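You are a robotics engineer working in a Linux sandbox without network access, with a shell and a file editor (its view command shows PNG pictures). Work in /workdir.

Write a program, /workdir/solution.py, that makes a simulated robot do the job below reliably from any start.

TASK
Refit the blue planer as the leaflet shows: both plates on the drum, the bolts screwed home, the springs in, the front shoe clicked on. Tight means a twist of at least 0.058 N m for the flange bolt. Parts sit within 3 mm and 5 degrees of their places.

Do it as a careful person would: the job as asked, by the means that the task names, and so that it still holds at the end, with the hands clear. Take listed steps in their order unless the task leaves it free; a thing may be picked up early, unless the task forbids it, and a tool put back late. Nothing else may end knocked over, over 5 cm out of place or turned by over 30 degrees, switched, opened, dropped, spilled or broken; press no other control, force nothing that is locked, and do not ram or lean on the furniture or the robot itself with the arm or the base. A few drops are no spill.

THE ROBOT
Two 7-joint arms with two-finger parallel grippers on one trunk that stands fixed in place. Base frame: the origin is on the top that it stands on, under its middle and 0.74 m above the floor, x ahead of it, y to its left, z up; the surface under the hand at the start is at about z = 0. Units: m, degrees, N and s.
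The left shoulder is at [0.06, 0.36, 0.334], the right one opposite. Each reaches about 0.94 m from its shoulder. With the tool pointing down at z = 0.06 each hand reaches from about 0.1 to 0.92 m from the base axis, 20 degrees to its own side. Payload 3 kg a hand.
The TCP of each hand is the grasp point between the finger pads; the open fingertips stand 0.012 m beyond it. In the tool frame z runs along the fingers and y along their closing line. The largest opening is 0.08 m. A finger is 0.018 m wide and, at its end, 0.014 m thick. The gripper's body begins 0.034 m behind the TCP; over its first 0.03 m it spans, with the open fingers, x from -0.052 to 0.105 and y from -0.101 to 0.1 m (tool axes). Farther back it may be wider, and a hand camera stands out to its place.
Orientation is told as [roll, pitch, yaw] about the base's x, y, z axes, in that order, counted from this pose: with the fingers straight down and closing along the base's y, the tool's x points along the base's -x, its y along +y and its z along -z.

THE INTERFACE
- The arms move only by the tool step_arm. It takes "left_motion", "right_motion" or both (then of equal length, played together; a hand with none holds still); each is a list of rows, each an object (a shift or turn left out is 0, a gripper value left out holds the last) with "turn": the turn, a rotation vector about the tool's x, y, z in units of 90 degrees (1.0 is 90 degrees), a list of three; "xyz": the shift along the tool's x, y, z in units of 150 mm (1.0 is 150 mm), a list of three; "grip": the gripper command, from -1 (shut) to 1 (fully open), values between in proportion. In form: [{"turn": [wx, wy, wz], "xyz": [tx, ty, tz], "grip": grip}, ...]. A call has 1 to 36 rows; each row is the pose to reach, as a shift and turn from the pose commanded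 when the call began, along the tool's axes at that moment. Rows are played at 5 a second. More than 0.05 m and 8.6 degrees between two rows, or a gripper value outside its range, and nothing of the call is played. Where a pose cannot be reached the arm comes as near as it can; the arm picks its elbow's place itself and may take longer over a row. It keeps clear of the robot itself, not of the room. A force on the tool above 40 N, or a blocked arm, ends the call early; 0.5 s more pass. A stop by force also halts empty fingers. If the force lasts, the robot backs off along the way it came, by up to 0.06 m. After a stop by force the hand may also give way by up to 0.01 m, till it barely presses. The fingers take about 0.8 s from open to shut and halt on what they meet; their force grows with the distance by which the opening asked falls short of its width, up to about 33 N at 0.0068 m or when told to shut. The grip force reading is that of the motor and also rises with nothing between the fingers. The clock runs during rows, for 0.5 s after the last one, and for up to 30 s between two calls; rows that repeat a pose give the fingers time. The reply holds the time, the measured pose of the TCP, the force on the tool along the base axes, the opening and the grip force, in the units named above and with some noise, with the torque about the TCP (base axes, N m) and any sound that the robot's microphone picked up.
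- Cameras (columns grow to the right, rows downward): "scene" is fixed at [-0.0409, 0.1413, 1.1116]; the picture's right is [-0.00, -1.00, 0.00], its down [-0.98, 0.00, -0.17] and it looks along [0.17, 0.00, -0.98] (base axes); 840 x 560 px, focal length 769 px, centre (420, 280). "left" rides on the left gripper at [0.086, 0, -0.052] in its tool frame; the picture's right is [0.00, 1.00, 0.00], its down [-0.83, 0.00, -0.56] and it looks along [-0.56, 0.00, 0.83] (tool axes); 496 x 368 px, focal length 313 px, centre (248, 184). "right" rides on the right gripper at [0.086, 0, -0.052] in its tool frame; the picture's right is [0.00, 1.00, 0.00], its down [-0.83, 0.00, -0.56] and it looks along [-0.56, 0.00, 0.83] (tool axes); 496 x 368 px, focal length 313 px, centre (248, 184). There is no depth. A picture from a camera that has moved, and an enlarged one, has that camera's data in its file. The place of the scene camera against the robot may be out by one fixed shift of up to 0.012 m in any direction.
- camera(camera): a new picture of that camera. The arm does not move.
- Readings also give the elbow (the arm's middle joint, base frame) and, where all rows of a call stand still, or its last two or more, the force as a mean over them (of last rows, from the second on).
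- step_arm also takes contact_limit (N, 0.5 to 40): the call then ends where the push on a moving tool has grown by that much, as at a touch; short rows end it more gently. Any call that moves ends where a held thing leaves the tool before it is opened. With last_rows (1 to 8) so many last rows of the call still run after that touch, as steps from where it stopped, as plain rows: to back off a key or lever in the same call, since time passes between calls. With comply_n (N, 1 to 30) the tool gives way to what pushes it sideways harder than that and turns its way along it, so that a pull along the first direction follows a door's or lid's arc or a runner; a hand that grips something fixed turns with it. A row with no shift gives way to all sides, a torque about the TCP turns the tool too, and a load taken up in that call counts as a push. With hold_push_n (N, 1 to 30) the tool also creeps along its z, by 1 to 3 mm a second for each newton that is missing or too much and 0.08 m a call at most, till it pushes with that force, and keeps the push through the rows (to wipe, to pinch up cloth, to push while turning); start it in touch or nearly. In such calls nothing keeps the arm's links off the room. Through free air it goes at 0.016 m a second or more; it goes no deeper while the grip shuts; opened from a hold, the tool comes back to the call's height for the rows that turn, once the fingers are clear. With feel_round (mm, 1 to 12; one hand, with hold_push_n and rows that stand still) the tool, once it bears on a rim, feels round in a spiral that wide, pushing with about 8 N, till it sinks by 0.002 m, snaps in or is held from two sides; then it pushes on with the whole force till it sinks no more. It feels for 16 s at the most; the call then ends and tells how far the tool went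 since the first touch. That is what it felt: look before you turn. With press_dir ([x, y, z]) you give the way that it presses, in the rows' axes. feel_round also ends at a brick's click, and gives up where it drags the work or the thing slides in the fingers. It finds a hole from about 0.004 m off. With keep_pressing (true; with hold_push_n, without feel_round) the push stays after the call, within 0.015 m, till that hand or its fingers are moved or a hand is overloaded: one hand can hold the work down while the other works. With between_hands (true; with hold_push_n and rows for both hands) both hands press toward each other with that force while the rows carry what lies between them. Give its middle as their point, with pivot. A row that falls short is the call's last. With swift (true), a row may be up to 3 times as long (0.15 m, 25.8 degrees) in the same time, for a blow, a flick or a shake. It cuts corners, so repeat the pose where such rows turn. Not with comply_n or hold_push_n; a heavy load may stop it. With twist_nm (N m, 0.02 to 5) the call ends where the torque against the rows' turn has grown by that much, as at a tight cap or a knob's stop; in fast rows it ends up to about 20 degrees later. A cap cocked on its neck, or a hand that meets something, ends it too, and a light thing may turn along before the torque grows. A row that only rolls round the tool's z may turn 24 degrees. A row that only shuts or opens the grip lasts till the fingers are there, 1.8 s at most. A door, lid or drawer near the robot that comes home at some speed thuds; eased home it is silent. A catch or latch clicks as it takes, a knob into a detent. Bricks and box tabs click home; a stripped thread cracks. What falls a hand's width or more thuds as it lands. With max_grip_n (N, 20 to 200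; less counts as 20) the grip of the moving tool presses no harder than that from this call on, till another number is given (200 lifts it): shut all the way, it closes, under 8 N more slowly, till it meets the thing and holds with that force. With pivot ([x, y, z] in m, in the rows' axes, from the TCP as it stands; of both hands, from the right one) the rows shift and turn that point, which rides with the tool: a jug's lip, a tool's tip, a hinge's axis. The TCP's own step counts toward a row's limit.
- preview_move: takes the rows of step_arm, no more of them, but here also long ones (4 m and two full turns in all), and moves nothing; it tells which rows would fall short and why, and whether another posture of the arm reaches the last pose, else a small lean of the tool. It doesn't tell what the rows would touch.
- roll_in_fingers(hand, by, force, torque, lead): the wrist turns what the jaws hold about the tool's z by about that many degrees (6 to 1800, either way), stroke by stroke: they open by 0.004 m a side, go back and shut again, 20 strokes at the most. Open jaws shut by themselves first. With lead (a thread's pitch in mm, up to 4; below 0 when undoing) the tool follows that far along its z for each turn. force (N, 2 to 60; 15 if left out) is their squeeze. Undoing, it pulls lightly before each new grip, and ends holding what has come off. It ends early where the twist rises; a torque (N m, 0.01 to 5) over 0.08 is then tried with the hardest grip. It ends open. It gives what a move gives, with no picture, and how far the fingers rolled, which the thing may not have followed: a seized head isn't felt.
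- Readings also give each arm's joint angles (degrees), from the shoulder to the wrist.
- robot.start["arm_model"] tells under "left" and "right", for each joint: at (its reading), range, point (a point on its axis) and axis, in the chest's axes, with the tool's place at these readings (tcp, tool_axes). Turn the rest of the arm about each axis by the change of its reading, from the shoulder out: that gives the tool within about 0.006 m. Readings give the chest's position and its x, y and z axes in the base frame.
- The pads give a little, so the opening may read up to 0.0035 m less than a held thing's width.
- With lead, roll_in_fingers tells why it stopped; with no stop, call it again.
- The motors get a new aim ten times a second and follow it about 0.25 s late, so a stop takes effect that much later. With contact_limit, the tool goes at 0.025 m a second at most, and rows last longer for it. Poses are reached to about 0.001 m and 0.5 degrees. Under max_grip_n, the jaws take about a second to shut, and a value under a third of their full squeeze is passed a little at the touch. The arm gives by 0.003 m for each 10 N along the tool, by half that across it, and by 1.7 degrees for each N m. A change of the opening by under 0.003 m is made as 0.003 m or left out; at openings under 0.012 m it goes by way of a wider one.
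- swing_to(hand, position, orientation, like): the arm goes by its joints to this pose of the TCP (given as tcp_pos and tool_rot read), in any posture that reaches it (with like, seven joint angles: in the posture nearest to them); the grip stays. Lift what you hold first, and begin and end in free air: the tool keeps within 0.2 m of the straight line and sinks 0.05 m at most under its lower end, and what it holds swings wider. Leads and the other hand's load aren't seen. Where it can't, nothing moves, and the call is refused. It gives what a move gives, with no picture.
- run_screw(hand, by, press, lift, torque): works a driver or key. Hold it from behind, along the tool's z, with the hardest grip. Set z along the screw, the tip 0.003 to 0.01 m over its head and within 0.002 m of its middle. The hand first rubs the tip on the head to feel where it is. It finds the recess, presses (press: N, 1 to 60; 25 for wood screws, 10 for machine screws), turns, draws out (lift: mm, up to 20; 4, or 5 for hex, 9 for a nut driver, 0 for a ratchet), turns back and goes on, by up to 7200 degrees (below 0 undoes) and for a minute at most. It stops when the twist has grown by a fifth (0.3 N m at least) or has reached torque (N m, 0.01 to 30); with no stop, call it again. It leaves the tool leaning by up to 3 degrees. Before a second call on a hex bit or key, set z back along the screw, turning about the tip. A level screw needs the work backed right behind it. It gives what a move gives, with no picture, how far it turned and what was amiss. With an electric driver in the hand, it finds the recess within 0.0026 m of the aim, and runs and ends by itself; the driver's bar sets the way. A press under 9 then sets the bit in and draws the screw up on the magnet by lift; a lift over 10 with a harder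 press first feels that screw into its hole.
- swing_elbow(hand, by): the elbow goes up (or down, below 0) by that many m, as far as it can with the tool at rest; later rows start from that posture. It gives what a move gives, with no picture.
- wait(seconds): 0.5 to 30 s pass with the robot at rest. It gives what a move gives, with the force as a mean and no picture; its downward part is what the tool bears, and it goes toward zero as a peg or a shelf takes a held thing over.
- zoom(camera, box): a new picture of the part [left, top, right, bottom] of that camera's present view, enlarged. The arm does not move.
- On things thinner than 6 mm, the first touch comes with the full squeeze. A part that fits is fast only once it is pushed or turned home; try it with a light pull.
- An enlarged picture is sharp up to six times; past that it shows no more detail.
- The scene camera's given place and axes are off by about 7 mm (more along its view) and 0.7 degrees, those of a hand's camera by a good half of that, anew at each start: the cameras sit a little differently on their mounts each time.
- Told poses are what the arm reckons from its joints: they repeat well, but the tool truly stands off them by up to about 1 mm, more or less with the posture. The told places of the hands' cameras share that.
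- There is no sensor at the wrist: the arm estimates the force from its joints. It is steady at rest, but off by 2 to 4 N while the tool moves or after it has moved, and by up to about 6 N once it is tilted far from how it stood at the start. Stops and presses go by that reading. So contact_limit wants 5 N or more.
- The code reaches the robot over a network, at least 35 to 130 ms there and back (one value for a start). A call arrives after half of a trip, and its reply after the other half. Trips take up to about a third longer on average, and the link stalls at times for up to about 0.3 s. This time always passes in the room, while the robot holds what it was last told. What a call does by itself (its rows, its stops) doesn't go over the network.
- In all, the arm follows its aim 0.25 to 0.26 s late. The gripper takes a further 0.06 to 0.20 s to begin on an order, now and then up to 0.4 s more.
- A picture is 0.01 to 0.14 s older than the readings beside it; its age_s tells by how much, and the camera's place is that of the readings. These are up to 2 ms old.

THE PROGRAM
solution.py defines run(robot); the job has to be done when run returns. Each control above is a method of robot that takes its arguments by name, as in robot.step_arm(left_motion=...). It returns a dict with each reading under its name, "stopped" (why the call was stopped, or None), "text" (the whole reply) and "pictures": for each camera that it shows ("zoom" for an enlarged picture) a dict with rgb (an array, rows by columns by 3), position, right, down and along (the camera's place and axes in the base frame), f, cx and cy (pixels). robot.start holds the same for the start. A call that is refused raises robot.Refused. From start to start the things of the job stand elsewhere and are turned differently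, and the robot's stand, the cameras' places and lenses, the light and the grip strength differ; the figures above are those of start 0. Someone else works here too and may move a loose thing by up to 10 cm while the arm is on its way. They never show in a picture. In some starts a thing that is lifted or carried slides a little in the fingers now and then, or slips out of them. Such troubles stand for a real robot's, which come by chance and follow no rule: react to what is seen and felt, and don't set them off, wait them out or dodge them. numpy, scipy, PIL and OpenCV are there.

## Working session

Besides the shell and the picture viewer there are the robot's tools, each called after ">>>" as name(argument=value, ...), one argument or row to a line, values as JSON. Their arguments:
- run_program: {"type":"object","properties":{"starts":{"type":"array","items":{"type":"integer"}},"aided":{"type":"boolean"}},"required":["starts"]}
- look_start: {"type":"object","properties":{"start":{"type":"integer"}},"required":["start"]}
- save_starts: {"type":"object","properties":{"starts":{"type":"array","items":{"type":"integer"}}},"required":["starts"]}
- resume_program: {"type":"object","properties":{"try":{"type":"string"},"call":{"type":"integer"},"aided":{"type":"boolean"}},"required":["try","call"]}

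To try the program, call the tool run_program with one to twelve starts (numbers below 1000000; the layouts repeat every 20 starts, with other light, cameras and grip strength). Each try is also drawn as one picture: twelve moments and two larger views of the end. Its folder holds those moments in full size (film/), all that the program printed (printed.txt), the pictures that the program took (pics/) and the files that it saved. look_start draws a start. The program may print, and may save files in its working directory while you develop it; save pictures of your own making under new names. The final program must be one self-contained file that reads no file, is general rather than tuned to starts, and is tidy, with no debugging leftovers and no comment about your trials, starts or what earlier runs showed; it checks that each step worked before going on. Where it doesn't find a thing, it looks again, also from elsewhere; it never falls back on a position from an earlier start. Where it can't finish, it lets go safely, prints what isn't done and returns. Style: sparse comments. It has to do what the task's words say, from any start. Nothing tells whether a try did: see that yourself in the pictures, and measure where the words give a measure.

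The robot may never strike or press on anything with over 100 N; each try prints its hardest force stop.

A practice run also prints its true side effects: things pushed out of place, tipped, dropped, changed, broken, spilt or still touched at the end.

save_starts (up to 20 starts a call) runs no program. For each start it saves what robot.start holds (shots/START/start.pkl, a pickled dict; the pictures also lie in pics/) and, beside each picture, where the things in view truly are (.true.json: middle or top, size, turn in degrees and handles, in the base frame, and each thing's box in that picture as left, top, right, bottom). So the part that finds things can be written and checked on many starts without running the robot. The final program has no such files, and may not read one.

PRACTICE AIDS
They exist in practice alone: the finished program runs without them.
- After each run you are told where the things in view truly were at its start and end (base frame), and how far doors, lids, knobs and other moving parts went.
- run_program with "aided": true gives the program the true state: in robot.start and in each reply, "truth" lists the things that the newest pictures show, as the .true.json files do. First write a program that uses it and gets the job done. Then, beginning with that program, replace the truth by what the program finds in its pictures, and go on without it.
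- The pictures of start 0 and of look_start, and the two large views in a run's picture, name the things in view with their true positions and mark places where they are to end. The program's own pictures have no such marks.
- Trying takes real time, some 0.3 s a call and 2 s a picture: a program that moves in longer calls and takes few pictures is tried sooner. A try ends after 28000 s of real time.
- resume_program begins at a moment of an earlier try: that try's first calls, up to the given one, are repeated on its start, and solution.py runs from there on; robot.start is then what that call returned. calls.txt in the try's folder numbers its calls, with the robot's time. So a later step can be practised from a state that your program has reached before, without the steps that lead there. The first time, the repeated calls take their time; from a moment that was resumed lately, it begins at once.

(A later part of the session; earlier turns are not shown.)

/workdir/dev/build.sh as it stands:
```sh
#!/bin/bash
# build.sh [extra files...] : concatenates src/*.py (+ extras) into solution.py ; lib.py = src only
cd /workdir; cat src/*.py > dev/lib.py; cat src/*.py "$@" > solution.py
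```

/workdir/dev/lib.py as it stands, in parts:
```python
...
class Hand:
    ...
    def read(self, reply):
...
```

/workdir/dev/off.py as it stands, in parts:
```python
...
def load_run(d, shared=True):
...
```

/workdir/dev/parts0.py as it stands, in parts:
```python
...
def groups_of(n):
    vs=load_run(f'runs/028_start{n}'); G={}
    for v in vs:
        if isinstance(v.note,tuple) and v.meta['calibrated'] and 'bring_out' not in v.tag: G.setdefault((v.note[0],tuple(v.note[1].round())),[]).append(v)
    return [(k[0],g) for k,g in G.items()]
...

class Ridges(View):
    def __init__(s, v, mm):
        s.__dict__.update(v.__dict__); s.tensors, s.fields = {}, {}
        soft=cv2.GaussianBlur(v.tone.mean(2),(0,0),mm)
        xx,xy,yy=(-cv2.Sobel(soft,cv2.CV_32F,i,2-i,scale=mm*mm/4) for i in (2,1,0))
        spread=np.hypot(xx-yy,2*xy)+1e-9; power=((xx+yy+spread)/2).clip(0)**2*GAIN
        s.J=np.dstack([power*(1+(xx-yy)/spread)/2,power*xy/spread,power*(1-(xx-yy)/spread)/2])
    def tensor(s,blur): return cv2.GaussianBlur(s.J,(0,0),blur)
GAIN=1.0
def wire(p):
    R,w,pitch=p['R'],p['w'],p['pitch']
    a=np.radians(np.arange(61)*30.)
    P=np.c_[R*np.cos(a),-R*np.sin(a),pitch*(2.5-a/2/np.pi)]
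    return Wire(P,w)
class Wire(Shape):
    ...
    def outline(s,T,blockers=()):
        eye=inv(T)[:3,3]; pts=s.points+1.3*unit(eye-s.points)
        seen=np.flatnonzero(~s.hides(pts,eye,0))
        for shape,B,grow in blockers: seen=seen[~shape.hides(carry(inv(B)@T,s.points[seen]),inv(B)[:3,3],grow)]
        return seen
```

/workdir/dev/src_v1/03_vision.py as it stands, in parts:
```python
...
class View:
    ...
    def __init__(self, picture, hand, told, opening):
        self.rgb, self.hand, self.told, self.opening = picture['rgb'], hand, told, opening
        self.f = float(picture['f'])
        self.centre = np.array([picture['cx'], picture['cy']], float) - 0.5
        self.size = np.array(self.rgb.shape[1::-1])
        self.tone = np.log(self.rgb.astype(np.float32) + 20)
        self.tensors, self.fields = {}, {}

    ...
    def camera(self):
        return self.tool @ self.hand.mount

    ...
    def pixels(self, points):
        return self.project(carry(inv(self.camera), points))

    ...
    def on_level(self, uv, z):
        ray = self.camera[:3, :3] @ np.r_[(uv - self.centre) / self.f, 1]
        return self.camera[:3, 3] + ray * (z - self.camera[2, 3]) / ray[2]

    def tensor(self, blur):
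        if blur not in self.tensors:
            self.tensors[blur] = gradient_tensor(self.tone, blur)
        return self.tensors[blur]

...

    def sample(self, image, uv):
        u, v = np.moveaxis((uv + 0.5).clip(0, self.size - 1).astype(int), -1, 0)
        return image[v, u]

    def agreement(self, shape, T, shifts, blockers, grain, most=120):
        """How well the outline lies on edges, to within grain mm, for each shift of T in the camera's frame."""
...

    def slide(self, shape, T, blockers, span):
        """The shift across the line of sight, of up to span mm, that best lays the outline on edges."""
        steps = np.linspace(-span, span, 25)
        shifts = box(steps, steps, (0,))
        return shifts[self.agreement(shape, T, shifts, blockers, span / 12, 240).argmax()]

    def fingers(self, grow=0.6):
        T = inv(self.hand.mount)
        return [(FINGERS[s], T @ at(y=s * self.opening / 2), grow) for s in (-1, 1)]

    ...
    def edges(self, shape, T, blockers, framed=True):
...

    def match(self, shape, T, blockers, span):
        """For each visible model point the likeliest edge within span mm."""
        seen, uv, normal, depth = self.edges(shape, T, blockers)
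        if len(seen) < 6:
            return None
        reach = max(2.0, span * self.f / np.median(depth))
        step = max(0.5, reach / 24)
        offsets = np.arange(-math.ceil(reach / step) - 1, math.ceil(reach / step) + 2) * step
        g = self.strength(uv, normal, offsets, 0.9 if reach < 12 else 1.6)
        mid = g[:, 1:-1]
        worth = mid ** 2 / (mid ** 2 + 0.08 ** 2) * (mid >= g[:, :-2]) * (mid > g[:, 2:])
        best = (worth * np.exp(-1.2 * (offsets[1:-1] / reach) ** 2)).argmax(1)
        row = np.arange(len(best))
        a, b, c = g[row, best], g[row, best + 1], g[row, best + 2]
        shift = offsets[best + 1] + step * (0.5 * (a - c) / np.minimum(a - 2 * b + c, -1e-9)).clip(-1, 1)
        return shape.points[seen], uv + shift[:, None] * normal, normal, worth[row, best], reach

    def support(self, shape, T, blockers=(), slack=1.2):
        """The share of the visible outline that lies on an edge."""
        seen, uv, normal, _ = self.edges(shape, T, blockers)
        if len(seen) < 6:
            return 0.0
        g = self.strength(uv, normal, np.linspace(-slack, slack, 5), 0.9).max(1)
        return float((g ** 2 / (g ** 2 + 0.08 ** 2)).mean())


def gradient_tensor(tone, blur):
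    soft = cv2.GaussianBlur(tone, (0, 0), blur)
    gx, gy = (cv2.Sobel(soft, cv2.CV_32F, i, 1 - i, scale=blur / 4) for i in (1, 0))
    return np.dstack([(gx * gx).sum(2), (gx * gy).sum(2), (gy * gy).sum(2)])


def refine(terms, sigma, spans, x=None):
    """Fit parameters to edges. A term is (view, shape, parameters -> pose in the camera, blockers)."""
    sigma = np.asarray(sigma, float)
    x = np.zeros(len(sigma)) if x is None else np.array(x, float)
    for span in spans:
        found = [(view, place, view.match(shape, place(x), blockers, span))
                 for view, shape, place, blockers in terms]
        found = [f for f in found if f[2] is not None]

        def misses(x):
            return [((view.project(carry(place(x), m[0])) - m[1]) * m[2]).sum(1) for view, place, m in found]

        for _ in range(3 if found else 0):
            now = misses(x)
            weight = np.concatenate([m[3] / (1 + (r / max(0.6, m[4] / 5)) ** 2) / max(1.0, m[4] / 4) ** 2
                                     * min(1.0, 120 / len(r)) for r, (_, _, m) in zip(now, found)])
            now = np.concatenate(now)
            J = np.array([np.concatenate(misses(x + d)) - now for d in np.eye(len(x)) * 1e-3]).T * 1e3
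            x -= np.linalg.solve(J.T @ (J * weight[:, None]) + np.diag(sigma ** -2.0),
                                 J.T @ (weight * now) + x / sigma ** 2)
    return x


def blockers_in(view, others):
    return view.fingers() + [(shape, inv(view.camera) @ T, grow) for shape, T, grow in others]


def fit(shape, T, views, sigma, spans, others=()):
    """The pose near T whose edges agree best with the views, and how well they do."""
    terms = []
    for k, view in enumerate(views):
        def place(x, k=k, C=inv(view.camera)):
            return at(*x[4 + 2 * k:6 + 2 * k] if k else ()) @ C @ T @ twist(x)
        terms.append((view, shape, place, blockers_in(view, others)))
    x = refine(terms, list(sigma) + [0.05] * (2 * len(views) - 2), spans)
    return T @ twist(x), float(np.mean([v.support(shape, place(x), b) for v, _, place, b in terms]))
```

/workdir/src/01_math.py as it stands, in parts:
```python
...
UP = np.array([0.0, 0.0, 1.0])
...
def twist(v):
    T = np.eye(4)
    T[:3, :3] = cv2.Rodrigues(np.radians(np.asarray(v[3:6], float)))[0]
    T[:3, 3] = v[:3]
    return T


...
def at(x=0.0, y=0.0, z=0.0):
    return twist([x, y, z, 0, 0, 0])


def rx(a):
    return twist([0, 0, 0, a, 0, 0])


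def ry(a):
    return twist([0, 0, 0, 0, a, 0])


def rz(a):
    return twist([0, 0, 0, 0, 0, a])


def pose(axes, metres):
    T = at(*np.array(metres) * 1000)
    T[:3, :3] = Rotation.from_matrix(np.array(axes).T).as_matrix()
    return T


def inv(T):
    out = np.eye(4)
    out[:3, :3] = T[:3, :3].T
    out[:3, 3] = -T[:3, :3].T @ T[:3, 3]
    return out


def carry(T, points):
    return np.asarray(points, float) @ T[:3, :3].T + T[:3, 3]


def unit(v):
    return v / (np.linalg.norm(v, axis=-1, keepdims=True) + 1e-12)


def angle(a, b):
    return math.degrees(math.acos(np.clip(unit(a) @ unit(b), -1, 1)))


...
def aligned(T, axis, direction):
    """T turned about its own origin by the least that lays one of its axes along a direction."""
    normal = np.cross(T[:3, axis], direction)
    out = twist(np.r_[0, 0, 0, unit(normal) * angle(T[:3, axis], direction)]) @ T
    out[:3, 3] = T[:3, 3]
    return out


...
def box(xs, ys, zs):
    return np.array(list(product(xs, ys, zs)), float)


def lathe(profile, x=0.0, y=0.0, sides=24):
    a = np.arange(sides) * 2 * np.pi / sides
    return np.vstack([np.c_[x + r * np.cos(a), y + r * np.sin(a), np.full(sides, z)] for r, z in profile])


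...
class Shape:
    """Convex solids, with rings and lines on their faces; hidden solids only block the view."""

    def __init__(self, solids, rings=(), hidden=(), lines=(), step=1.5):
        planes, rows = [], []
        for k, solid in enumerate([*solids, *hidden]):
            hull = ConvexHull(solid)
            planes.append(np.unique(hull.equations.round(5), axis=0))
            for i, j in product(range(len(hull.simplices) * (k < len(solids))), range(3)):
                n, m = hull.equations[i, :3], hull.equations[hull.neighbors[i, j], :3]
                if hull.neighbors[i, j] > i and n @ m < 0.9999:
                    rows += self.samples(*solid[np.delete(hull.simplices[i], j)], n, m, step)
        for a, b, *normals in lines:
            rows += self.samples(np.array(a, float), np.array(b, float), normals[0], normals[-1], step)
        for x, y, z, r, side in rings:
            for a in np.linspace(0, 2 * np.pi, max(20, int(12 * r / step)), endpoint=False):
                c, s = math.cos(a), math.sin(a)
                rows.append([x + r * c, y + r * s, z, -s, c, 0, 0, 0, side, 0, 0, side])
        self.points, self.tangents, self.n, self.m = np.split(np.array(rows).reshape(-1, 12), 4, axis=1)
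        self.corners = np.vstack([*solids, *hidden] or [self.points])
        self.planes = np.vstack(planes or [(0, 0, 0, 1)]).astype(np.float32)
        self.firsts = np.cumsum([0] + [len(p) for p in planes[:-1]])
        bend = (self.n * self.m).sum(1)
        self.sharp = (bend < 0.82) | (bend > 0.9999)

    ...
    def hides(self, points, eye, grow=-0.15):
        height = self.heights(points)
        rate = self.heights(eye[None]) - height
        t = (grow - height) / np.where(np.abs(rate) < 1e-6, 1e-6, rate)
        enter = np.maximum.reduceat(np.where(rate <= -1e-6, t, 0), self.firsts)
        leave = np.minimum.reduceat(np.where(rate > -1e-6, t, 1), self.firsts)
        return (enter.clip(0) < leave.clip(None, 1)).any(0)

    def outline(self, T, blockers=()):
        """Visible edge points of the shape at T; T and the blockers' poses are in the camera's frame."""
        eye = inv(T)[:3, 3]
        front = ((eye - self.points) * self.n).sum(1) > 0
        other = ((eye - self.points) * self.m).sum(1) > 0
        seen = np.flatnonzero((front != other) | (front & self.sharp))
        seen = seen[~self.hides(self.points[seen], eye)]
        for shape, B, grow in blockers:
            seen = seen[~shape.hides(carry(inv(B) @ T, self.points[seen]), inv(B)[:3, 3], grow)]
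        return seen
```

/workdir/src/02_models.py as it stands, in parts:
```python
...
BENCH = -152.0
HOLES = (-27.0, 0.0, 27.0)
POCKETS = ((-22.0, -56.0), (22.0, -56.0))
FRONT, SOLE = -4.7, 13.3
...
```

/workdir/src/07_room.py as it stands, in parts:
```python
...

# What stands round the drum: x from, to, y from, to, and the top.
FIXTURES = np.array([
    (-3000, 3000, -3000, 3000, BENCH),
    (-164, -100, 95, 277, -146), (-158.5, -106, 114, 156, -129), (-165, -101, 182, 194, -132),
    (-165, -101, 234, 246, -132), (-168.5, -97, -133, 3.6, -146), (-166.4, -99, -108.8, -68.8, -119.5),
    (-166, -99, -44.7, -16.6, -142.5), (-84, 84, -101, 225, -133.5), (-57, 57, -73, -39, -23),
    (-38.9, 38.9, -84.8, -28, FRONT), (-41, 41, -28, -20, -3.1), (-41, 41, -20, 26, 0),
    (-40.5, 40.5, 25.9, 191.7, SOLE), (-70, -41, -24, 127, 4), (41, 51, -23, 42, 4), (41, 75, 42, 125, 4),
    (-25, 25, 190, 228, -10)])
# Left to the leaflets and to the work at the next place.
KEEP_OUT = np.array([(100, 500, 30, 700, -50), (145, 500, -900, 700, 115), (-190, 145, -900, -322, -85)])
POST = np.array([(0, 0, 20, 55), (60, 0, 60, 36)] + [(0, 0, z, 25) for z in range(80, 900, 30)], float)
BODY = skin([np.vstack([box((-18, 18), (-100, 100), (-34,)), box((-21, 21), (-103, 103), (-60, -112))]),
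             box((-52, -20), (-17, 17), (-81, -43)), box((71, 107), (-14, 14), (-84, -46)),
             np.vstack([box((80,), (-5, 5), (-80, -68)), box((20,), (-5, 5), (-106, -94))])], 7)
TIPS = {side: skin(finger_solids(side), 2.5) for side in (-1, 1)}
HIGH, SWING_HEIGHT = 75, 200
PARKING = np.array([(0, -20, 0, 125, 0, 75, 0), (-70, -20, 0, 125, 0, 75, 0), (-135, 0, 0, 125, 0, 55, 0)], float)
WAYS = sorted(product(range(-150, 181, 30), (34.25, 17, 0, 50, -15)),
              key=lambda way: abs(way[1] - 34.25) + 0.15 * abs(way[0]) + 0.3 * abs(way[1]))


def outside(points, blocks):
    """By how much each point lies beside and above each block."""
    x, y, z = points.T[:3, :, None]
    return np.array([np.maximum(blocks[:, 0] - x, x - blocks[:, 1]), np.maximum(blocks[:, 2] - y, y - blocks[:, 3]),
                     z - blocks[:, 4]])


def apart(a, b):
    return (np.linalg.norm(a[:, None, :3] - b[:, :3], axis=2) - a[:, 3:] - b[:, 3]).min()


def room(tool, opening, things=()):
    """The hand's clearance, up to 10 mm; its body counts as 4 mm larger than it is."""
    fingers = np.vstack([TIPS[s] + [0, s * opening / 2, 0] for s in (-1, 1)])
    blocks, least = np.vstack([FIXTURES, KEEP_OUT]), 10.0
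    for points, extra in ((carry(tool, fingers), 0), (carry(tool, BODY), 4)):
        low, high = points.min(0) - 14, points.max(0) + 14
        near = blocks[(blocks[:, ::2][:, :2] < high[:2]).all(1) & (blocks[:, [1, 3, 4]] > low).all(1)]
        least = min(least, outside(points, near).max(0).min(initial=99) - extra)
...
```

View /workdir/view/a.png

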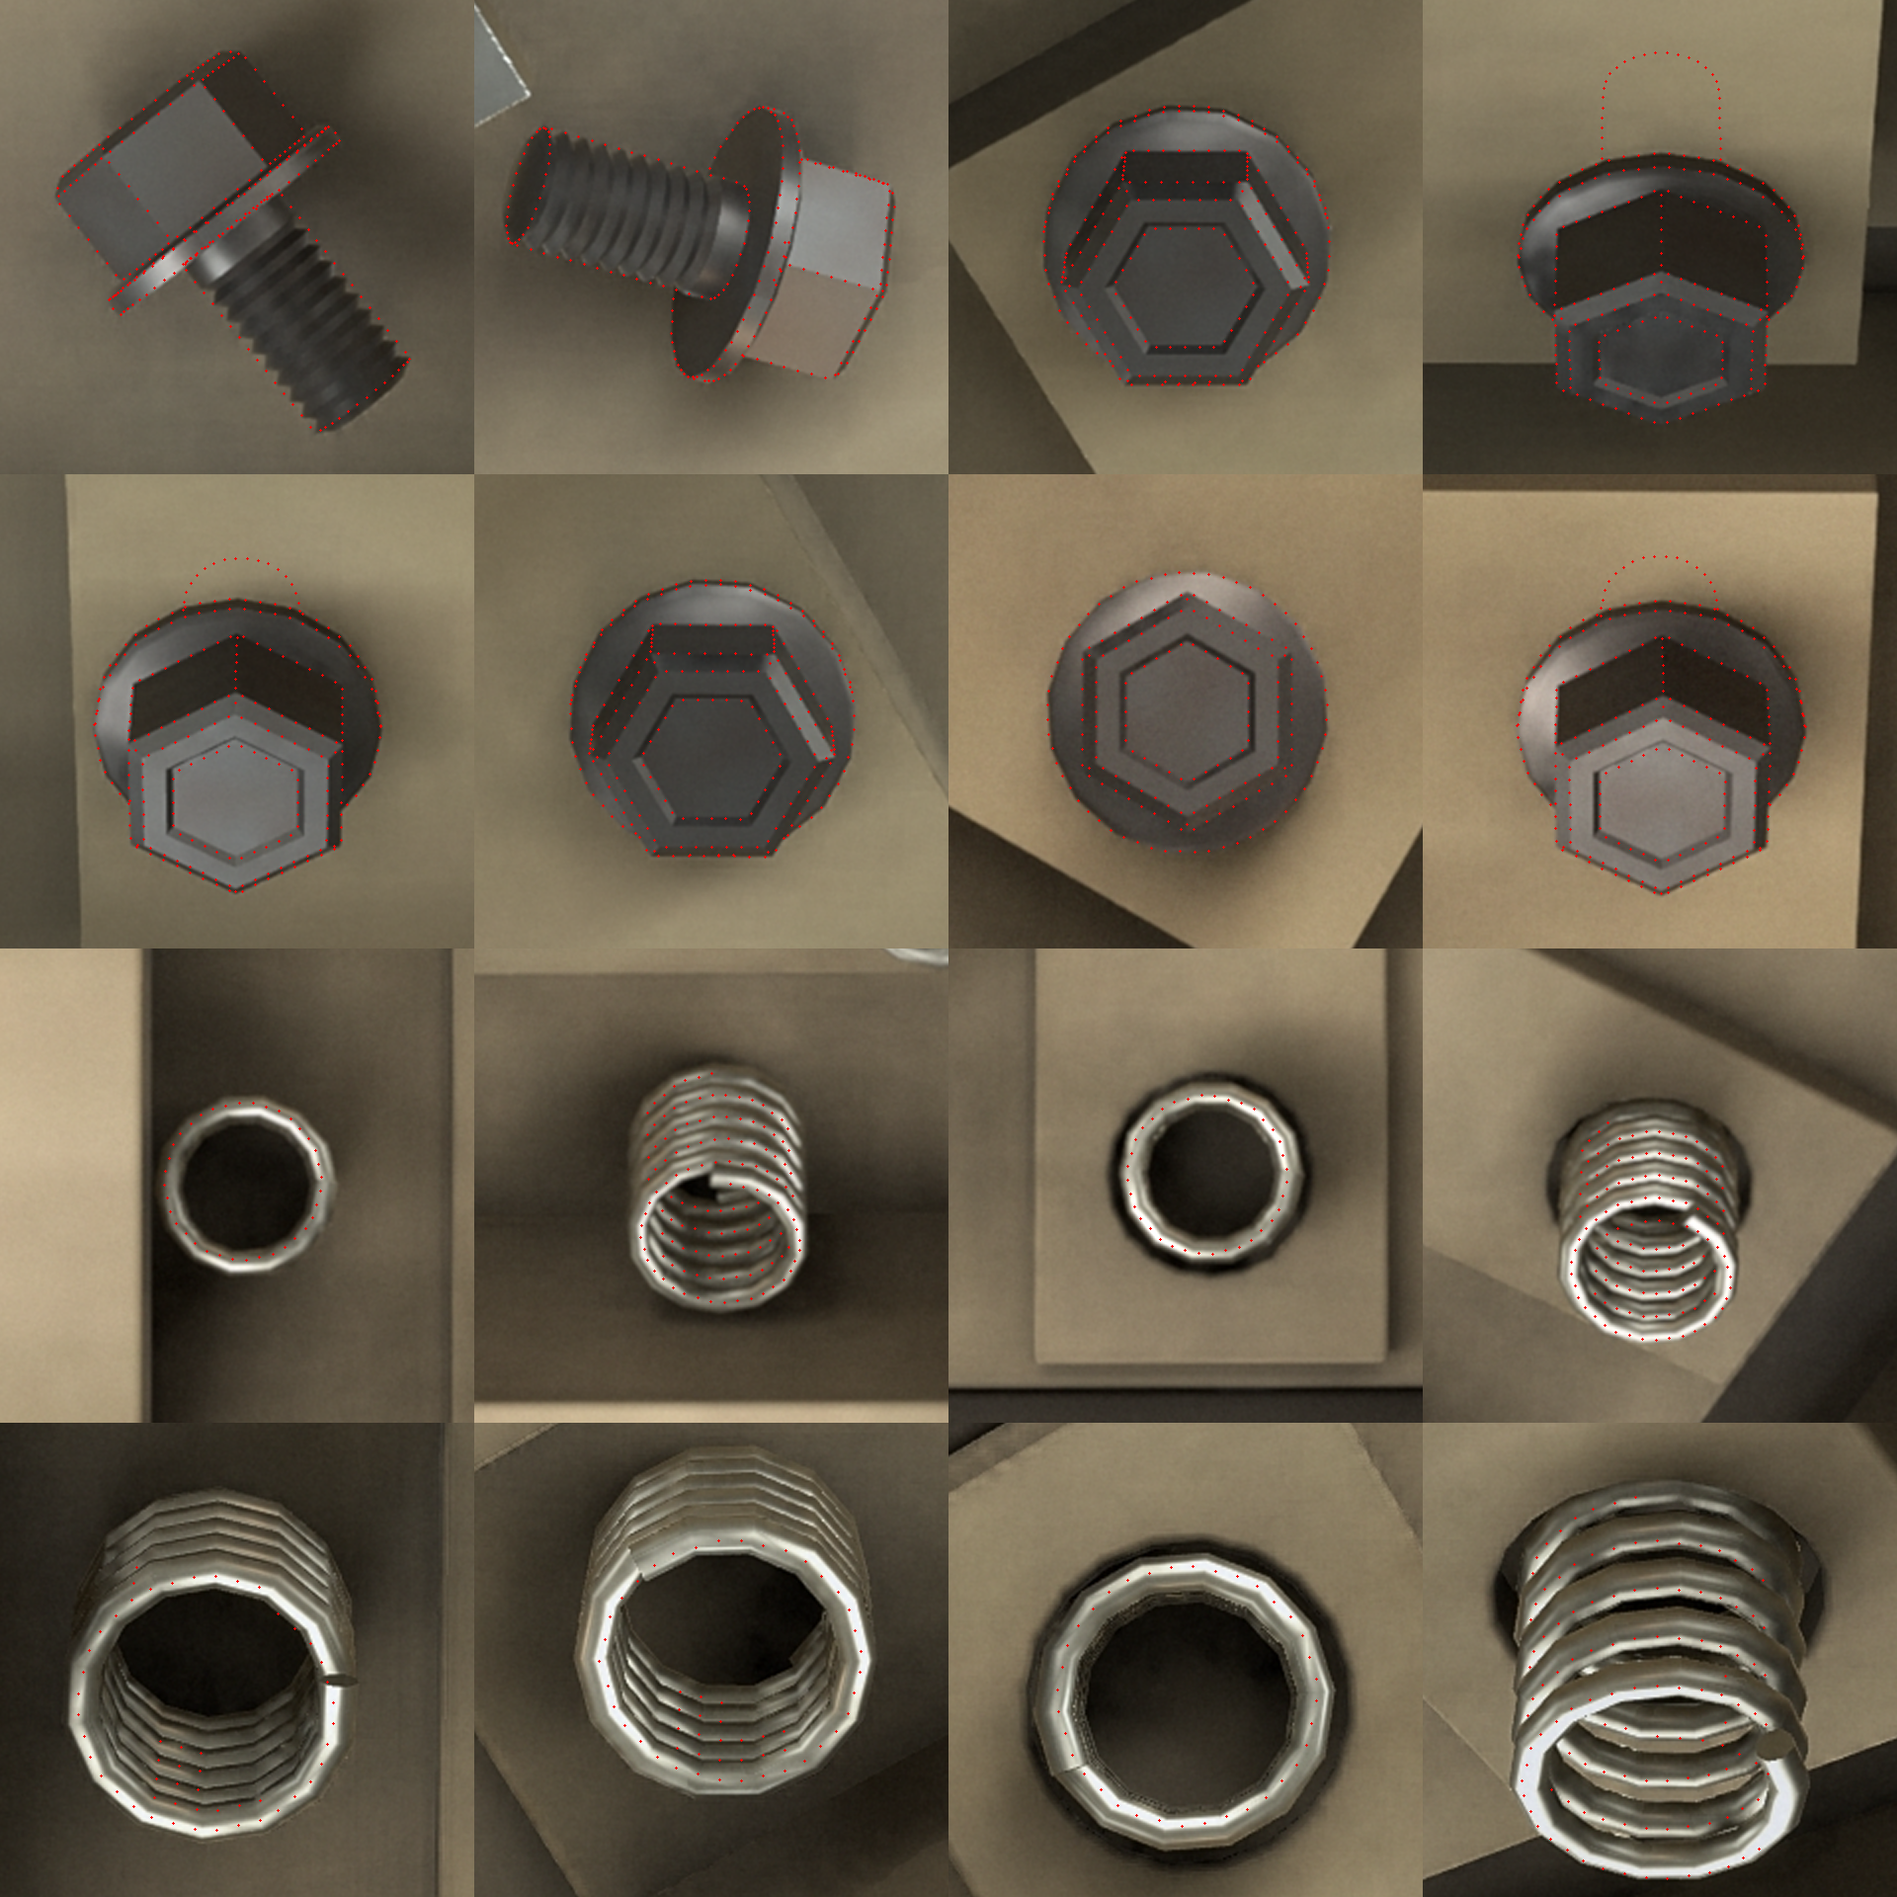

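```bash
cd /workdir
python3 - <<'EOF'
s=open('/workdir/src/01_math.py').read()
s=s.replace('''def __init__(self, solids, rings=(), hidden=(), lines=(), step=1.5):
        planes, rows = [], []''','''def __init__(self, solids, rings=(), hidden=(), lines=(), step=1.5, wire=0.0):
        planes, rows, self.wire = [], [], wire''')
s=s.replace('''    """Convex solids, with rings and lines on their faces; hidden solids only block the view."""''','''    """Convex solids, with rings and lines on their faces; hidden solids only block the view.

    With a wire's radius, the lines are bright wires that run inside the hidden solids.
    """''')
s=s.replace('''        seen = seen[~self.hides(self.points[seen], eye)]''','''        seen = seen[~self.hides(self.points[seen] + 1.3 * self.wire * unit(eye - self.points[seen]), eye)]''')
s=s.replace('''def lathe(''','''def span(reach, step):
    return np.arange(-(reach // step), reach // step + 1) * step


def lathe(''')
open('/workdir/src/01_math.py','w').write(s)

s=open('/workdir/src/02_models.py').read()
s+='''
# What stands round the drum: x from, to, y from, to, and the top.
FIXTURES = np.array([
    (-3000, 3000, -3000, 3000, BENCH),
    (-164, -100, 95, 277, -146), (-158.5, -106, 114, 156, -128.2), (-165, -101, 182, 194, -132),
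    (-165, -101, 234, 246, -132), (-168.5, -97, -133, 3.6, -146), (-166.4, -99, -108.8, -68.8, -119.5),
    (-166, -99, -44.7, -16.6, -142.5), (-84, 84, -101, 225, -133.5), (-57, 57, -73, -39, -23),
    (-38.9, 38.9, -84.8, -28, FRONT), (-41, 41, -28, -20, -3.1), (-41, 41, -20, 26, 0),
    (-40.5, 40.5, 25.9, 191.7, SOLE), (-70, -41, -24, 127, 4), (41, 51, -23, 42, 4), (41, 75, 42, 125, 4),
    (-25, 25, 190, 228, -10)])
STATION = Shape([], hidden=[box(b[:2], b[2:4], (b[4] - 30, b[4])) for b in FIXTURES[1:]])


class Kind:
    """A sort of part. Its origin is the middle of its top; it is gripped across y, depth mm deep."""

    def __init__(self, name, count, shape, height, width, depth, grain, least, rests, tray):
        self.name, self.count, self.shape, self.height, self.width = name, count, shape, height, width
        self.depth, self.grain, self.least, self.tray = depth, grain, least, np.array([-133, tray, -140])
        self.middle = np.array([0, 0, -height / 2])
        self.radius = np.linalg.norm(shape.corners, axis=1).max()
        self.rests = [R @ at(*-self.middle) for R in rests]


def turned(R, stop, step):
    return [rz(a) @ R for a in np.arange(0, stop, step)]


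def plate(name, width, height):
    holes = [(x, 0, 3.46) for x in HOLES] + [(x, 7, 2.25) for x in (-13.5, 13.5)]
    shape = Shape([box((-39.55, 39.55), (-width / 2, width / 2), (-height, 0))], [(x, y, 0, r, 1) for x, y, r in holes])
    return Kind(name, 1, shape, height, width, 5, 2.5, 0.6, turned(np.eye(4), 360, 5), 185)


def bolt():
    recess = lathe([(3.4, 0)], sides=6)
    shape = Shape([lathe([(5.03, 0), (5.82, -0.62), (5.82, -5.8)], sides=6), lathe([(7, -6.15), (7, -7.03)], sides=20),
                   lathe([(2.95, -7.03), (2.95, -17.6)], sides=16)],
                  lines=[(a, b, UP) for a, b in zip(recess, np.roll(recess, 1, 0))], step=0.7)
    rests = turned(np.eye(4), 60, 10) + turned(ry(180), 60, 15) + turned(ry(102), 360, 12) + turned(ry(70), 360, 12)
    return Kind('bolt', 3, shape, 17.6, 10, 5, 1.3, 0.52, rests, 185)


def spring():
    a = np.radians(np.arange(61) * 30)
    wire = np.c_[6.1 * np.cos(a), -6.1 * np.sin(a), -0.5 - 3.04 * a / 2 / np.pi]
    rods = [np.vstack([carry(aligned(at(*p), 2, b - a), lathe([(0.9, 0)], sides=6)) for p in (a, b)])
            for a, b in zip(wire, wire[1:])]
    shape = Shape([], hidden=rods, lines=[(a, b, UP, -UP) for a, b in zip(wire, wire[1:])], step=1.1, wire=0.9)
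    rests = turned(np.eye(4), 360, 60) + turned(ry(90), 180, 9)
    return Kind('spring', 2, shape, 17, 14, 7, 1.0, 0.42, rests, -55)


def shoe():
    shape = Shape([box((-40.45, 40.45), (-29, 29), (-8.3, 0))]
                  + [lathe([(4, -8.3), (4, -29.3), (1.8, -33)], x, sides=12) for x in (-22, 22)],
                  lines=[((x, -29, 0), (x, 29, 0), UP) for x in (-2.2, 2.2)], step=2)
    rests = turned(np.eye(4), 180, 7.5) + turned(rx(46), 360, 7.5) + turned(rx(180), 180, 7.5)
    return Kind('front shoe', 1, shape, 33, 58, 6, 4.0, 0.5, rests, -55)


SETTING, CLAMP = plate('setting plate', 24.1, 2.3), plate('clamp plate', 27.1, 3.5)
BOLT, SPRING, SHOE = bolt(), spring(), shoe()


class Thing:
    def __init__(self, kind, pose, views=()):
        self.kind, self.pose, self.views, self.fitted = kind, pose, list(views), False

    @property
    def middle(self):
        return carry(self.pose, self.kind.middle)

    @property
    def corners(self):
        return carry(self.pose, self.kind.shape.corners)

    @property
    def tilt(self):
        return angle(self.pose[:3, 2], UP)
'''
open('/workdir/src/02_models.py','w').write(s)

s=open('/workdir/src/07_room.py').read()
s=s.replace(s[s.index('# What stands round the drum'):s.index('# Left to the leaflets')],'')
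s=s.replace('''np.vstack([box((-18, 18), (-100, 100), (-34,)), box((-21, 21), (-103, 103), (-60, -112))]),''','''np.vstack([box((-17, 17), (-98, 98), (-34,)), box((-19, 19), (-101, 101), (-45,)),
                        box((-21, 21), (-100, 100), (-112,))]),''')
open('/workdir/src/07_room.py','w').write(s)

s=open('/workdir/src/03_vision.py').read()
s=s.replace('''    def sample(self, image, uv):''','''    def suited(self, shape, point):
        """The view in which this shape shows best when it is at that point."""
        if not shape.wire:
            return self
        blur = round(0.45 * shape.wire * self.f / carry(inv(self.camera), point)[2] * 2) / 2
        if blur not in self.ridges:
            self.ridges[blur] = Ridges(self, max(blur, 0.8))
        return self.ridges[blur]

    def sample(self, image, uv):''')
s=s.replace("self.tensors, self.fields = {}, {}","self.tensors, self.fields, self.ridges = {}, {}, {}")
s=s.replace('''def gradient_tensor(tone, blur):
    soft = cv2.GaussianBlur(tone, (0, 0), blur)
    gx, gy = (cv2.Sobel(soft, cv2.CV_32F, i, 1 - i, scale=blur / 4) for i in (1, 0))
    return np.dstack([(gx * gx).sum(2), (gx * gy).sum(2), (gy * gy).sum(2)])
''','''class Ridges(View):
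    """The same picture, with thin bright lines in the place of edges."""

    def __init__(self, view, blur):
        vars(self).update(vars(view), tensors={}, fields={})
        soft = cv2.GaussianBlur(view.tone.mean(2), (0, 0), blur)
        xx, xy, yy = (-cv2.Sobel(soft, cv2.CV_32F, i, 2 - i, scale=blur ** 2 / 4) for i in (2, 1, 0))
        spread = np.hypot(xx - yy, 2 * xy) + 1e-9
        power = (xx + yy + spread).clip(0) ** 2 / spread / 12
        self.lines = np.dstack([spread + xx - yy, 2 * xy, spread - xx + yy]) * power[..., None]

    def measure(self, blur):
        return cv2.GaussianBlur(self.lines, (0, 0), blur)
''')
s=s.replace('''    def tensor(self, blur):
        if blur not in self.tensors:
            self.tensors[blur] = gradient_tensor(self.tone, blur)
''','''    def measure(self, blur):
        soft = cv2.GaussianBlur(self.tone, (0, 0), blur)
        gx, gy = (cv2.Sobel(soft, cv2.CV_32F, i, 1 - i, scale=blur / 4) for i in (1, 0))
        return np.dstack([(gx * gx).sum(2), (gx * gy).sum(2), (gy * gy).sum(2)])

    def tensor(self, blur):
        if blur not in self.tensors:
            self.tensors[blur] = self.measure(blur)
''')
s=s.replace('''        return float((g ** 2 / (g ** 2 + 0.08 ** 2)).mean())''','''        return float((g ** 2 / (g ** 2 + 0.08 ** 2)).sum() / max(len(seen), 0.4 * len(shape.outline(T))))''')
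s=s.replace('''    def slide(self, shape, T, blockers, span):
        """The shift across the line of sight, of up to span mm, that best lays the outline on edges."""
        steps = np.linspace(-span, span, 25)
        shifts = box(steps, steps, (0,))
        return shifts[self.agreement(shape, T, shifts, blockers, span / 12, 240).argmax()]''','''    def slide(self, shape, T, blockers, reach):
        """The shift across the line of sight, of up to reach mm, that best lays the outline on edges."""
        steps = np.linspace(-reach, reach, 25)
        shifts = box(steps, steps, (0,))
        return shifts[self.agreement(shape, T, shifts, blockers, reach / 12, 240).argmax()]''')
s=s.replace('''def match(self, shape, T, blockers, span):
        """For each visible model point the likeliest edge within span mm."""''','''def match(self, shape, T, blockers, within):
        """For each visible model point the likeliest edge within so many mm."""''').replace("max(2.0, span * self.f","max(2.0, within * self.f")
old=s[s.index('def refine('):s.index('        found = [f for f in found')]
s=s.replace(old,'''def refine(terms, sigma, stages, x=None):
    """Fit parameters to edges. A term is (view, shape, parameters -> pose in the camera, blockers)."""
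    sigma = np.asarray(sigma, float)
    x = np.zeros(len(sigma)) if x is None else np.array(x, float)
    for within in stages:
        found = [(view, place, view.match(shape, place(x), blockers, within))
                 for view, shape, place, blockers in terms]
''')
old=s[s.index('def fit(shape'):]
s=s.replace(old,'''def fit(shape, T, views, sigma, stages, others=(), slide=0.0):
    """The pose near T whose edges agree best with the views, and how well they do; the first view counts most."""
    terms, x, middle = [], np.zeros(4 + 2 * len(views)), carry(T, shape.corners.mean(0))
    for k, view in enumerate(views):
        view, seen = view.suited(shape, middle), inv(view.camera) @ T
        blockers = blockers_in(view, others)
        shift = view.slide(shape, seen, blockers, slide) if slide else np.zeros(3)
        if k:
            x[4 + 2 * k:6 + 2 * k] = shift[:2] - view.camera[:3, :2].T @ T[:3, :3] @ x[:3]
        else:
            x[:3] = seen[:3, :3].T @ shift

        def place(x, k=k, seen=seen):
            return at(*x[4 + 2 * k:6 + 2 * k] if k else ()) @ seen @ twist(x)
        terms.append((view, shape, place, blockers))
    x = refine(terms, list(sigma) + [0.15] * (2 * len(views) - 2), stages, x)
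    return T @ twist(x), float(np.mean([v.support(shape, place(x), b) for v, _, place, b in terms]))


def polish(kind, T, views, others):
    """A part's pose from a guess that is good to about its grain, and the fit as a share of a passable one."""
    g = kind.grain
    T, worth = fit(kind.shape, T, views, [g, g, g, 2, 2, 3], (0.7 * g, 0.4 * g, 0.25 * g), others, g)
    T, worth = fit(kind.shape, T, views, [g, g, g, 2, 2, 3], (0.25 * g, 0.15 * g), others, 0.7 * g)
    return T, worth / kind.least


def recognise(kind, views, spot, reach, others, rests=None, taken=()):
    """The best pose of such a part with its middle within reach of the spot, away from taken places."""
    shifts = box(*(span(r, kind.grain) for r in reach))
    for point in taken:
        shifts = shifts[np.linalg.norm(spot + shifts - point, axis=1) > 8]
    suited, found = [view.suited(kind.shape, spot) for view in views], []
    for R in (rests or kind.rests) * bool(len(shifts)):
        T = at(*spot) @ R
        worth = sum(v.agreement(kind.shape, inv(v.camera) @ T, shifts @ v.camera[:3, :3], v.fingers(), kind.grain, 90)
                    for v in suited)
        found.append((worth.max(), at(*shifts[worth.argmax()]) @ T))
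    found.sort(key=lambda f: -f[0])
    return max((polish(kind, T, views, others) for _, T in found[:5]), key=lambda f: f[1], default=(None, 0))
''')
open('/workdir/src/03_vision.py','w').write(s)
EOF
dev/build.sh; cat > dev/t_rec.py <<'EOF'
from parts0 import groups_of
from off import *
K={'setting plate':SETTING,'drum clamp plate':CLAMP,'flange bolt':BOLT,'shoe spring':SPRING,'front shoe':SHOE}
rng=np.random.default_rng(0)
for n in (0,16,3,4,6,17):
    for name,vs in groups_of(n):
        k=K[name]; c=vs[0].note[1]; spot=np.r_[c[:2]+rng.uniform(-3,3,2),-135]; t=time.time()
        kinds=(BOLT,SPRING) if k in (BOLT,SPRING) else (SETTING,CLAMP,SHOE)
        res={q:recognise(q,vs[:2],spot,[4+2*q.grain]*2+[13],[(STATION,np.eye(4),-1)]) for q in kinds}
        T,w=res[k]; th=Thing(k,T)
        print(n,name[:12],'%.2f'%w,[round(r[1],2) for q,r in res.items() if q is not k],th.middle-c,'tilt %.1f/%d'%(th.tilt,vs[0].note[2]),'%.1fs'%(time.time()-t))
EOF
python3 dev/t_rec.py
```

```text
0 setting plat 1.63 [1.18, 0.69] [-0.04  0.11  0.27] tilt 0.2/0 3.2s
0 drum clamp p 1.60 [1.04, 0.91] [-0.23 -0.09 -0.25] tilt 1.0/0 2.4s
0 flange bolt 1.37 [0.33] [-0.06 -0.07  0.12] tilt 102.1/102 3.7s
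0 flange bolt 1.52 [0.49] [-0.08  0.05  0.15] tilt 0.1/0 3.8s
0 flange bolt 1.64 [0.39] [-0.07 -0.01  0.19] tilt 0.2/0 3.8s
0 shoe spring 1.78 [1.41] [-0.87  1.26  1.85] tilt 3.7/0 3.5s
0 shoe spring 1.84 [1.47] [-1.56  1.68  4.18] tilt 0.4/0 3.4s
0 front shoe 1.51 [0.32, 0.34] [-1.85  0.57  0.42] tilt 41.6/42 2.4s
16 setting plat 1.63 [1.21, 0.82] [-0.82 -0.52  0.31] tilt 0.4/0 2.5s
16 drum clamp p 1.61 [1.1, 1.17] [-0.77 -0.32  0.16] tilt 0.2/0 2.9s
16 flange bolt 1.60 [0.45] [-0.77 -0.43 -0.06] tilt 0.2/0 4.6s
16 flange bolt 1.48 [0.61] [-0.83 -0.54  0.23] tilt 0.1/0 5.0s
16 flange bolt 1.55 [0.56] [-0.56 -0.46 -0.07] tilt 0.1/0 3.7s
16 shoe spring 1.19 [1.43] [0.58 0.28 0.57] tilt 3.9/0 3.8s
16 shoe spring 2.00 [1.23] [-0.22  0.33  1.34] tilt 1.2/0 3.7s
16 front shoe 1.64 [0.62, 0.48] [-0.18  0.86  0.08] tilt 51.0/51 2.5s
3 setting plat 1.63 [1.11, 0.75] [0.32 0.51 1.31] tilt 0.4/0 2.5s
3 drum clamp p 1.58 [1.2, 0.75] [0.39 0.45 0.1 ] tilt 0.8/0 2.5s
3 flange bolt 1.64 [0.45] [0.51 0.16 0.23] tilt 0.3/0 3.2s
3 flange bolt 1.52 [0.46] [-0.07  0.42  0.7 ] tilt 0.0/0 3.4s
3 flange bolt 1.64 [0.5] [-0.16  0.16  0.68] tilt 0.2/0 3.6s
3 shoe spring 1.06 [1.39] [ 1.21 -0.42  1.08] tilt 2.5/0 3.7s
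3 shoe spring 1.73 [1.29] [ 0.85 -0.55  1.54] tilt 1.4/0 3.4s
3 front shoe 1.84 [0.31, 0.4] [ 0.52 -0.34 -0.62] tilt 0.6/0 2.6s
4 setting plat 1.64 [1.2, 0.76] [ 0.29 -0.09  0.33] tilt 0.3/0 2.8s
4 drum clamp p 1.60 [1.1, 0.77] [-0.63 -0.57  0.64] tilt 0.4/0 3.8s
4 flange bolt 1.67 [0.33] [ 0.07 -0.19  0.25] tilt 0.1/0 4.9s
4 flange bolt 1.51 [0.62] [-0.53 -0.56  0.37] tilt 0.1/0 3.4s
4 flange bolt 1.56 [0.45] [-0.24 -0.93 -0.12] tilt 6.5/7 3.4s
4 shoe spring 1.24 [1.35] [-1.15 -0.38  1.16] tilt 0.7/0 3.3s
4 shoe spring 1.87 [1.24] [-1.19 -0.4   0.79] tilt 0.6/0 3.4s
4 front shoe 1.71 [0.49, 0.57] [-1.15  0.21 -0.87] tilt 0.7/0 2.3s
6 setting plat 1.63 [1.09, 0.74] [0.14 0.93 1.01] tilt 0.5/0 2.5s
6 drum clamp p 1.60 [1.06, 0.92] [0.12 0.74 0.61] tilt 0.3/0 2.4s
6 flange bolt 1.52 [0.39] [0.06 0.73 0.37] tilt 0.2/0 3.3s
6 flange bolt 1.52 [0.48] [0.01 0.69 0.48] tilt 0.4/0 3.2s
6 flange bolt 1.51 [0.35] [-0.02  0.73  0.5 ] tilt 0.4/0 3.6s
6 shoe spring 1.70 [1.25] [ 0.22 -0.5   1.69] tilt 3.7/0 3.6s
6 shoe spring 1.93 [1.32] [ 0.59 -0.81  1.16] tilt 2.1/0 3.4s
6 front shoe 1.89 [0.37, 0.41] [ 1.27 -0.37 -0.65] tilt 7.8/8 2.4s
17 setting plat 1.63 [1.19, 0.8] [ 0.1  -0.59 -0.49] tilt 0.2/0 2.5s
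17 drum clamp p 1.61 [1.1, 0.78] [ 0.01 -0.76 -0.66] tilt 0.3/0 2.4s
17 flange bolt 1.70 [0.41] [ 0.05 -0.81 -0.22] tilt 0.1/0 3.4s
17 flange bolt 1.62 [0.56] [ 0.18 -0.43 -0.23] tilt 0.0/0 3.5s
17 flange bolt 1.69 [0.4] [ 0.05 -0.79 -0.15] tilt 0.1/0 3.3s
17 shoe spring 1.88 [1.45] [-0.39  0.29  1.44] tilt 2.4/0 3.2s
17 shoe spring 1.96 [1.43] [-0.94 -0.26  2.42] tilt 0.7/0 3.3s
17 front shoe 1.86 [0.36, 0.38] [-0.91 -0.31 -0.5 ] tilt 0.5/0 2.6s
```

```bash
cd /workdir && python3 - <<'EOF'
s=open('/workdir/src/02_models.py').read()
s=s.replace("-0.5 - 3.04 * a","-3.04 * a").replace("17, 14, 7, 1.0, 0.42, rests","17, 14, 7, 1.0, 0.36, rests")
s=s.replace("shape, height, width, 5, 2.5, 0.6,","shape, height, width, height + 2, 2.5, 0.7,").replace("17.6, 10, 5, 1.3","17.6, 10, 4.7, 1.3")
s=s.replace("self.kind, self.pose, self.views, self.fitted = kind, pose, list(views), False","self.kind, self.pose, self.views = kind, pose, list(views)")
s=s.replace('''

class Thing:''','''STACK = SETTING.height + CLAMP.height
BOLT_HOME, BOLT_TRAVEL = STACK + 7.03, 4.9
SEATS = ([(SETTING, at(z=SETTING.height)), (CLAMP, at(z=STACK))] + [(BOLT, at(x, 0, BOLT_HOME)) for x in (-27, 27, 0)]
         + [(SPRING, at(x, y, 3.5)) for x, y in POCKETS] + [(SHOE, at(0, -56, 13.5))])


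class Thing:''')
open('/workdir/src/02_models.py','w').write(s)

s=open('/workdir/src/03_vision.py').read()
old=s[s.index('def recognise('):]
s=s.replace(old,'''def best_of(kind, views, poses, shifts, others):
    """The best pose of a part among these poses, each tried at these shifts."""
    suited, found = [view.suited(kind.shape, poses[0][:3, 3]) for view in views], []
    for T in poses:
        worth = sum(v.agreement(kind.shape, inv(v.camera) @ T, shifts @ v.camera[:3, :3], v.fingers(), kind.grain, 90)
                    for v in suited)
        found.append((worth.max(), at(*shifts[worth.argmax()]) @ T))
    found.sort(key=lambda f: -f[0])
    return max((polish(kind, T, views, others) for _, T in found[:5]), key=lambda f: f[1])


def cover(view, points, grow):
    """A mask of the points' hull, grown by so many mm."""
    mask = np.zeros(view.rgb.shape[:2], np.uint8)
    hull = cv2.convexHull(view.pixels(points).clip(-9000, 9000).astype(np.int32))
    cv2.fillConvexPoly(mask, hull, 1)
    cv2.polylines(mask, [hull], True, 1, 1 + round(2 * grow * view.f / (view.camera[2, 3] - points[:, 2].mean())))
    return mask > 0


def unlike_wood(view):
    """Where a picture of the bench is greyer or yellower than its wood."""
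    free = ~np.any([cover(view, box(b[:2], b[2:4], (-100, b[4])), 4) for b in FIXTURES if b[4] > -100], axis=0)
    soft = np.log(cv2.GaussianBlur(view.rgb.astype(np.float32), (0, 0), 1.2) + 3)
    warmth = soft[..., 0] - soft[..., 2]
    warmth -= np.median(warmth[free]) if free.any() else 0
    level = cv2.medianBlur((100 + 1000 * warmth.clip(-0.06, 0.08)).astype(np.uint8), 51) / 1000 - 0.1
    return free & ((warmth < level - 0.1) | (warmth > 0.32))


def patches(view, mask):
    """Middle, length, area and outline of each patch that is large enough for a part, the largest first."""
    found = []
    for outline in cv2.findContours(mask.astype(np.uint8), cv2.RETR_EXTERNAL, cv2.CHAIN_APPROX_SIMPLE)[0]:
        outline = cv2.convexHull(outline)[:, 0]
        points = np.array([view.on_level(uv, -135)[:2] for uv in outline], np.float32)
        middle, sides, _ = cv2.minAreaRect(points)
        if max(sides) > 10.5 and min(sides) > 6:
            found.append((np.r_[middle, -135], max(sides), cv2.contourArea(points), outline))
    return sorted(found, key=lambda f: -f[2])
''')
open('/workdir/src/03_vision.py','w').write(s)
EOF
cat > dev/t.py <<'EOF'
from off import *
for n in (0,16,3,4,6,17):
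    for v in [v for v in load_run(f'runs/028_start{n}') if v.note=='tile' and 'bring_out' not in v.tag]:
        print(n,[(int(p[0][0]),int(p[0][1]),round(p[1]),round(p[2])) for p in patches(v,unlike_wood(v))])
EOF
dev/build.sh; python3 dev/t.py
```

```text
0 [(-133, 188, 82, 2323), (-133, 241, 81, 2005), (-116, 143, 13, 143), (-131, 119, 13, 140), (-185, 173, 16, 112)]
0 [(-139, -156, 89, 1347), (-113, -30, 14, 156), (-129, -61, 14, 153)]
0 [(-180, -276, 101, 5285), (-135, -167, 90, 4706)]
16 [(-132, 188, 82, 2368), (-132, 241, 81, 2002), (-145, 144, 14, 146), (-114, 143, 14, 146), (-129, 119, 13, 136)]
16 [(-127, -152, 78, 2064), (-113, -31, 14, 157), (-154, -56, 14, 155)]
16 [(-127, -147, 92, 4371)]
3 [(-132, 188, 82, 2347), (-131, 240, 80, 2039), (-145, 143, 14, 148), (-114, 143, 14, 148), (-129, 119, 14, 144)]
3 [(-151, -30, 14, 159), (-108, -54, 14, 155)]
3 [(-71, -211, 69, 3603)]
4 [(-132, 188, 82, 2330), (-132, 241, 80, 2030), (-145, 144, 14, 149), (-115, 144, 14, 147), (-110, 107, 14, 140)]
4 [(-132, -91, 89, 5695), (-113, -30, 14, 164), (-152, -30, 14, 159)]
4 [(-132, -107, 89, 894), (-210, -318, 18, 159)]
6 [(-132, 189, 82, 2359), (-131, 241, 80, 1999), (-114, 145, 14, 152), (-129, 120, 14, 146), (-145, 145, 14, 146)]
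6 [(-125, -138, 64, 3603), (-113, -30, 14, 155), (-127, -61, 14, 147)]
6 [(-125, -144, 85, 5259)]
17 [(-133, 187, 82, 2300), (-134, 240, 79, 1927), (-116, 143, 14, 150), (-131, 118, 14, 150), (-147, 143, 14, 149)]
17 [(-133, -155, 86, 3495), (-113, -31, 14, 159), (-151, -55, 14, 149)]
17 [(-181, -276, 102, 5469), (-135, -149, 86, 5376)]
```

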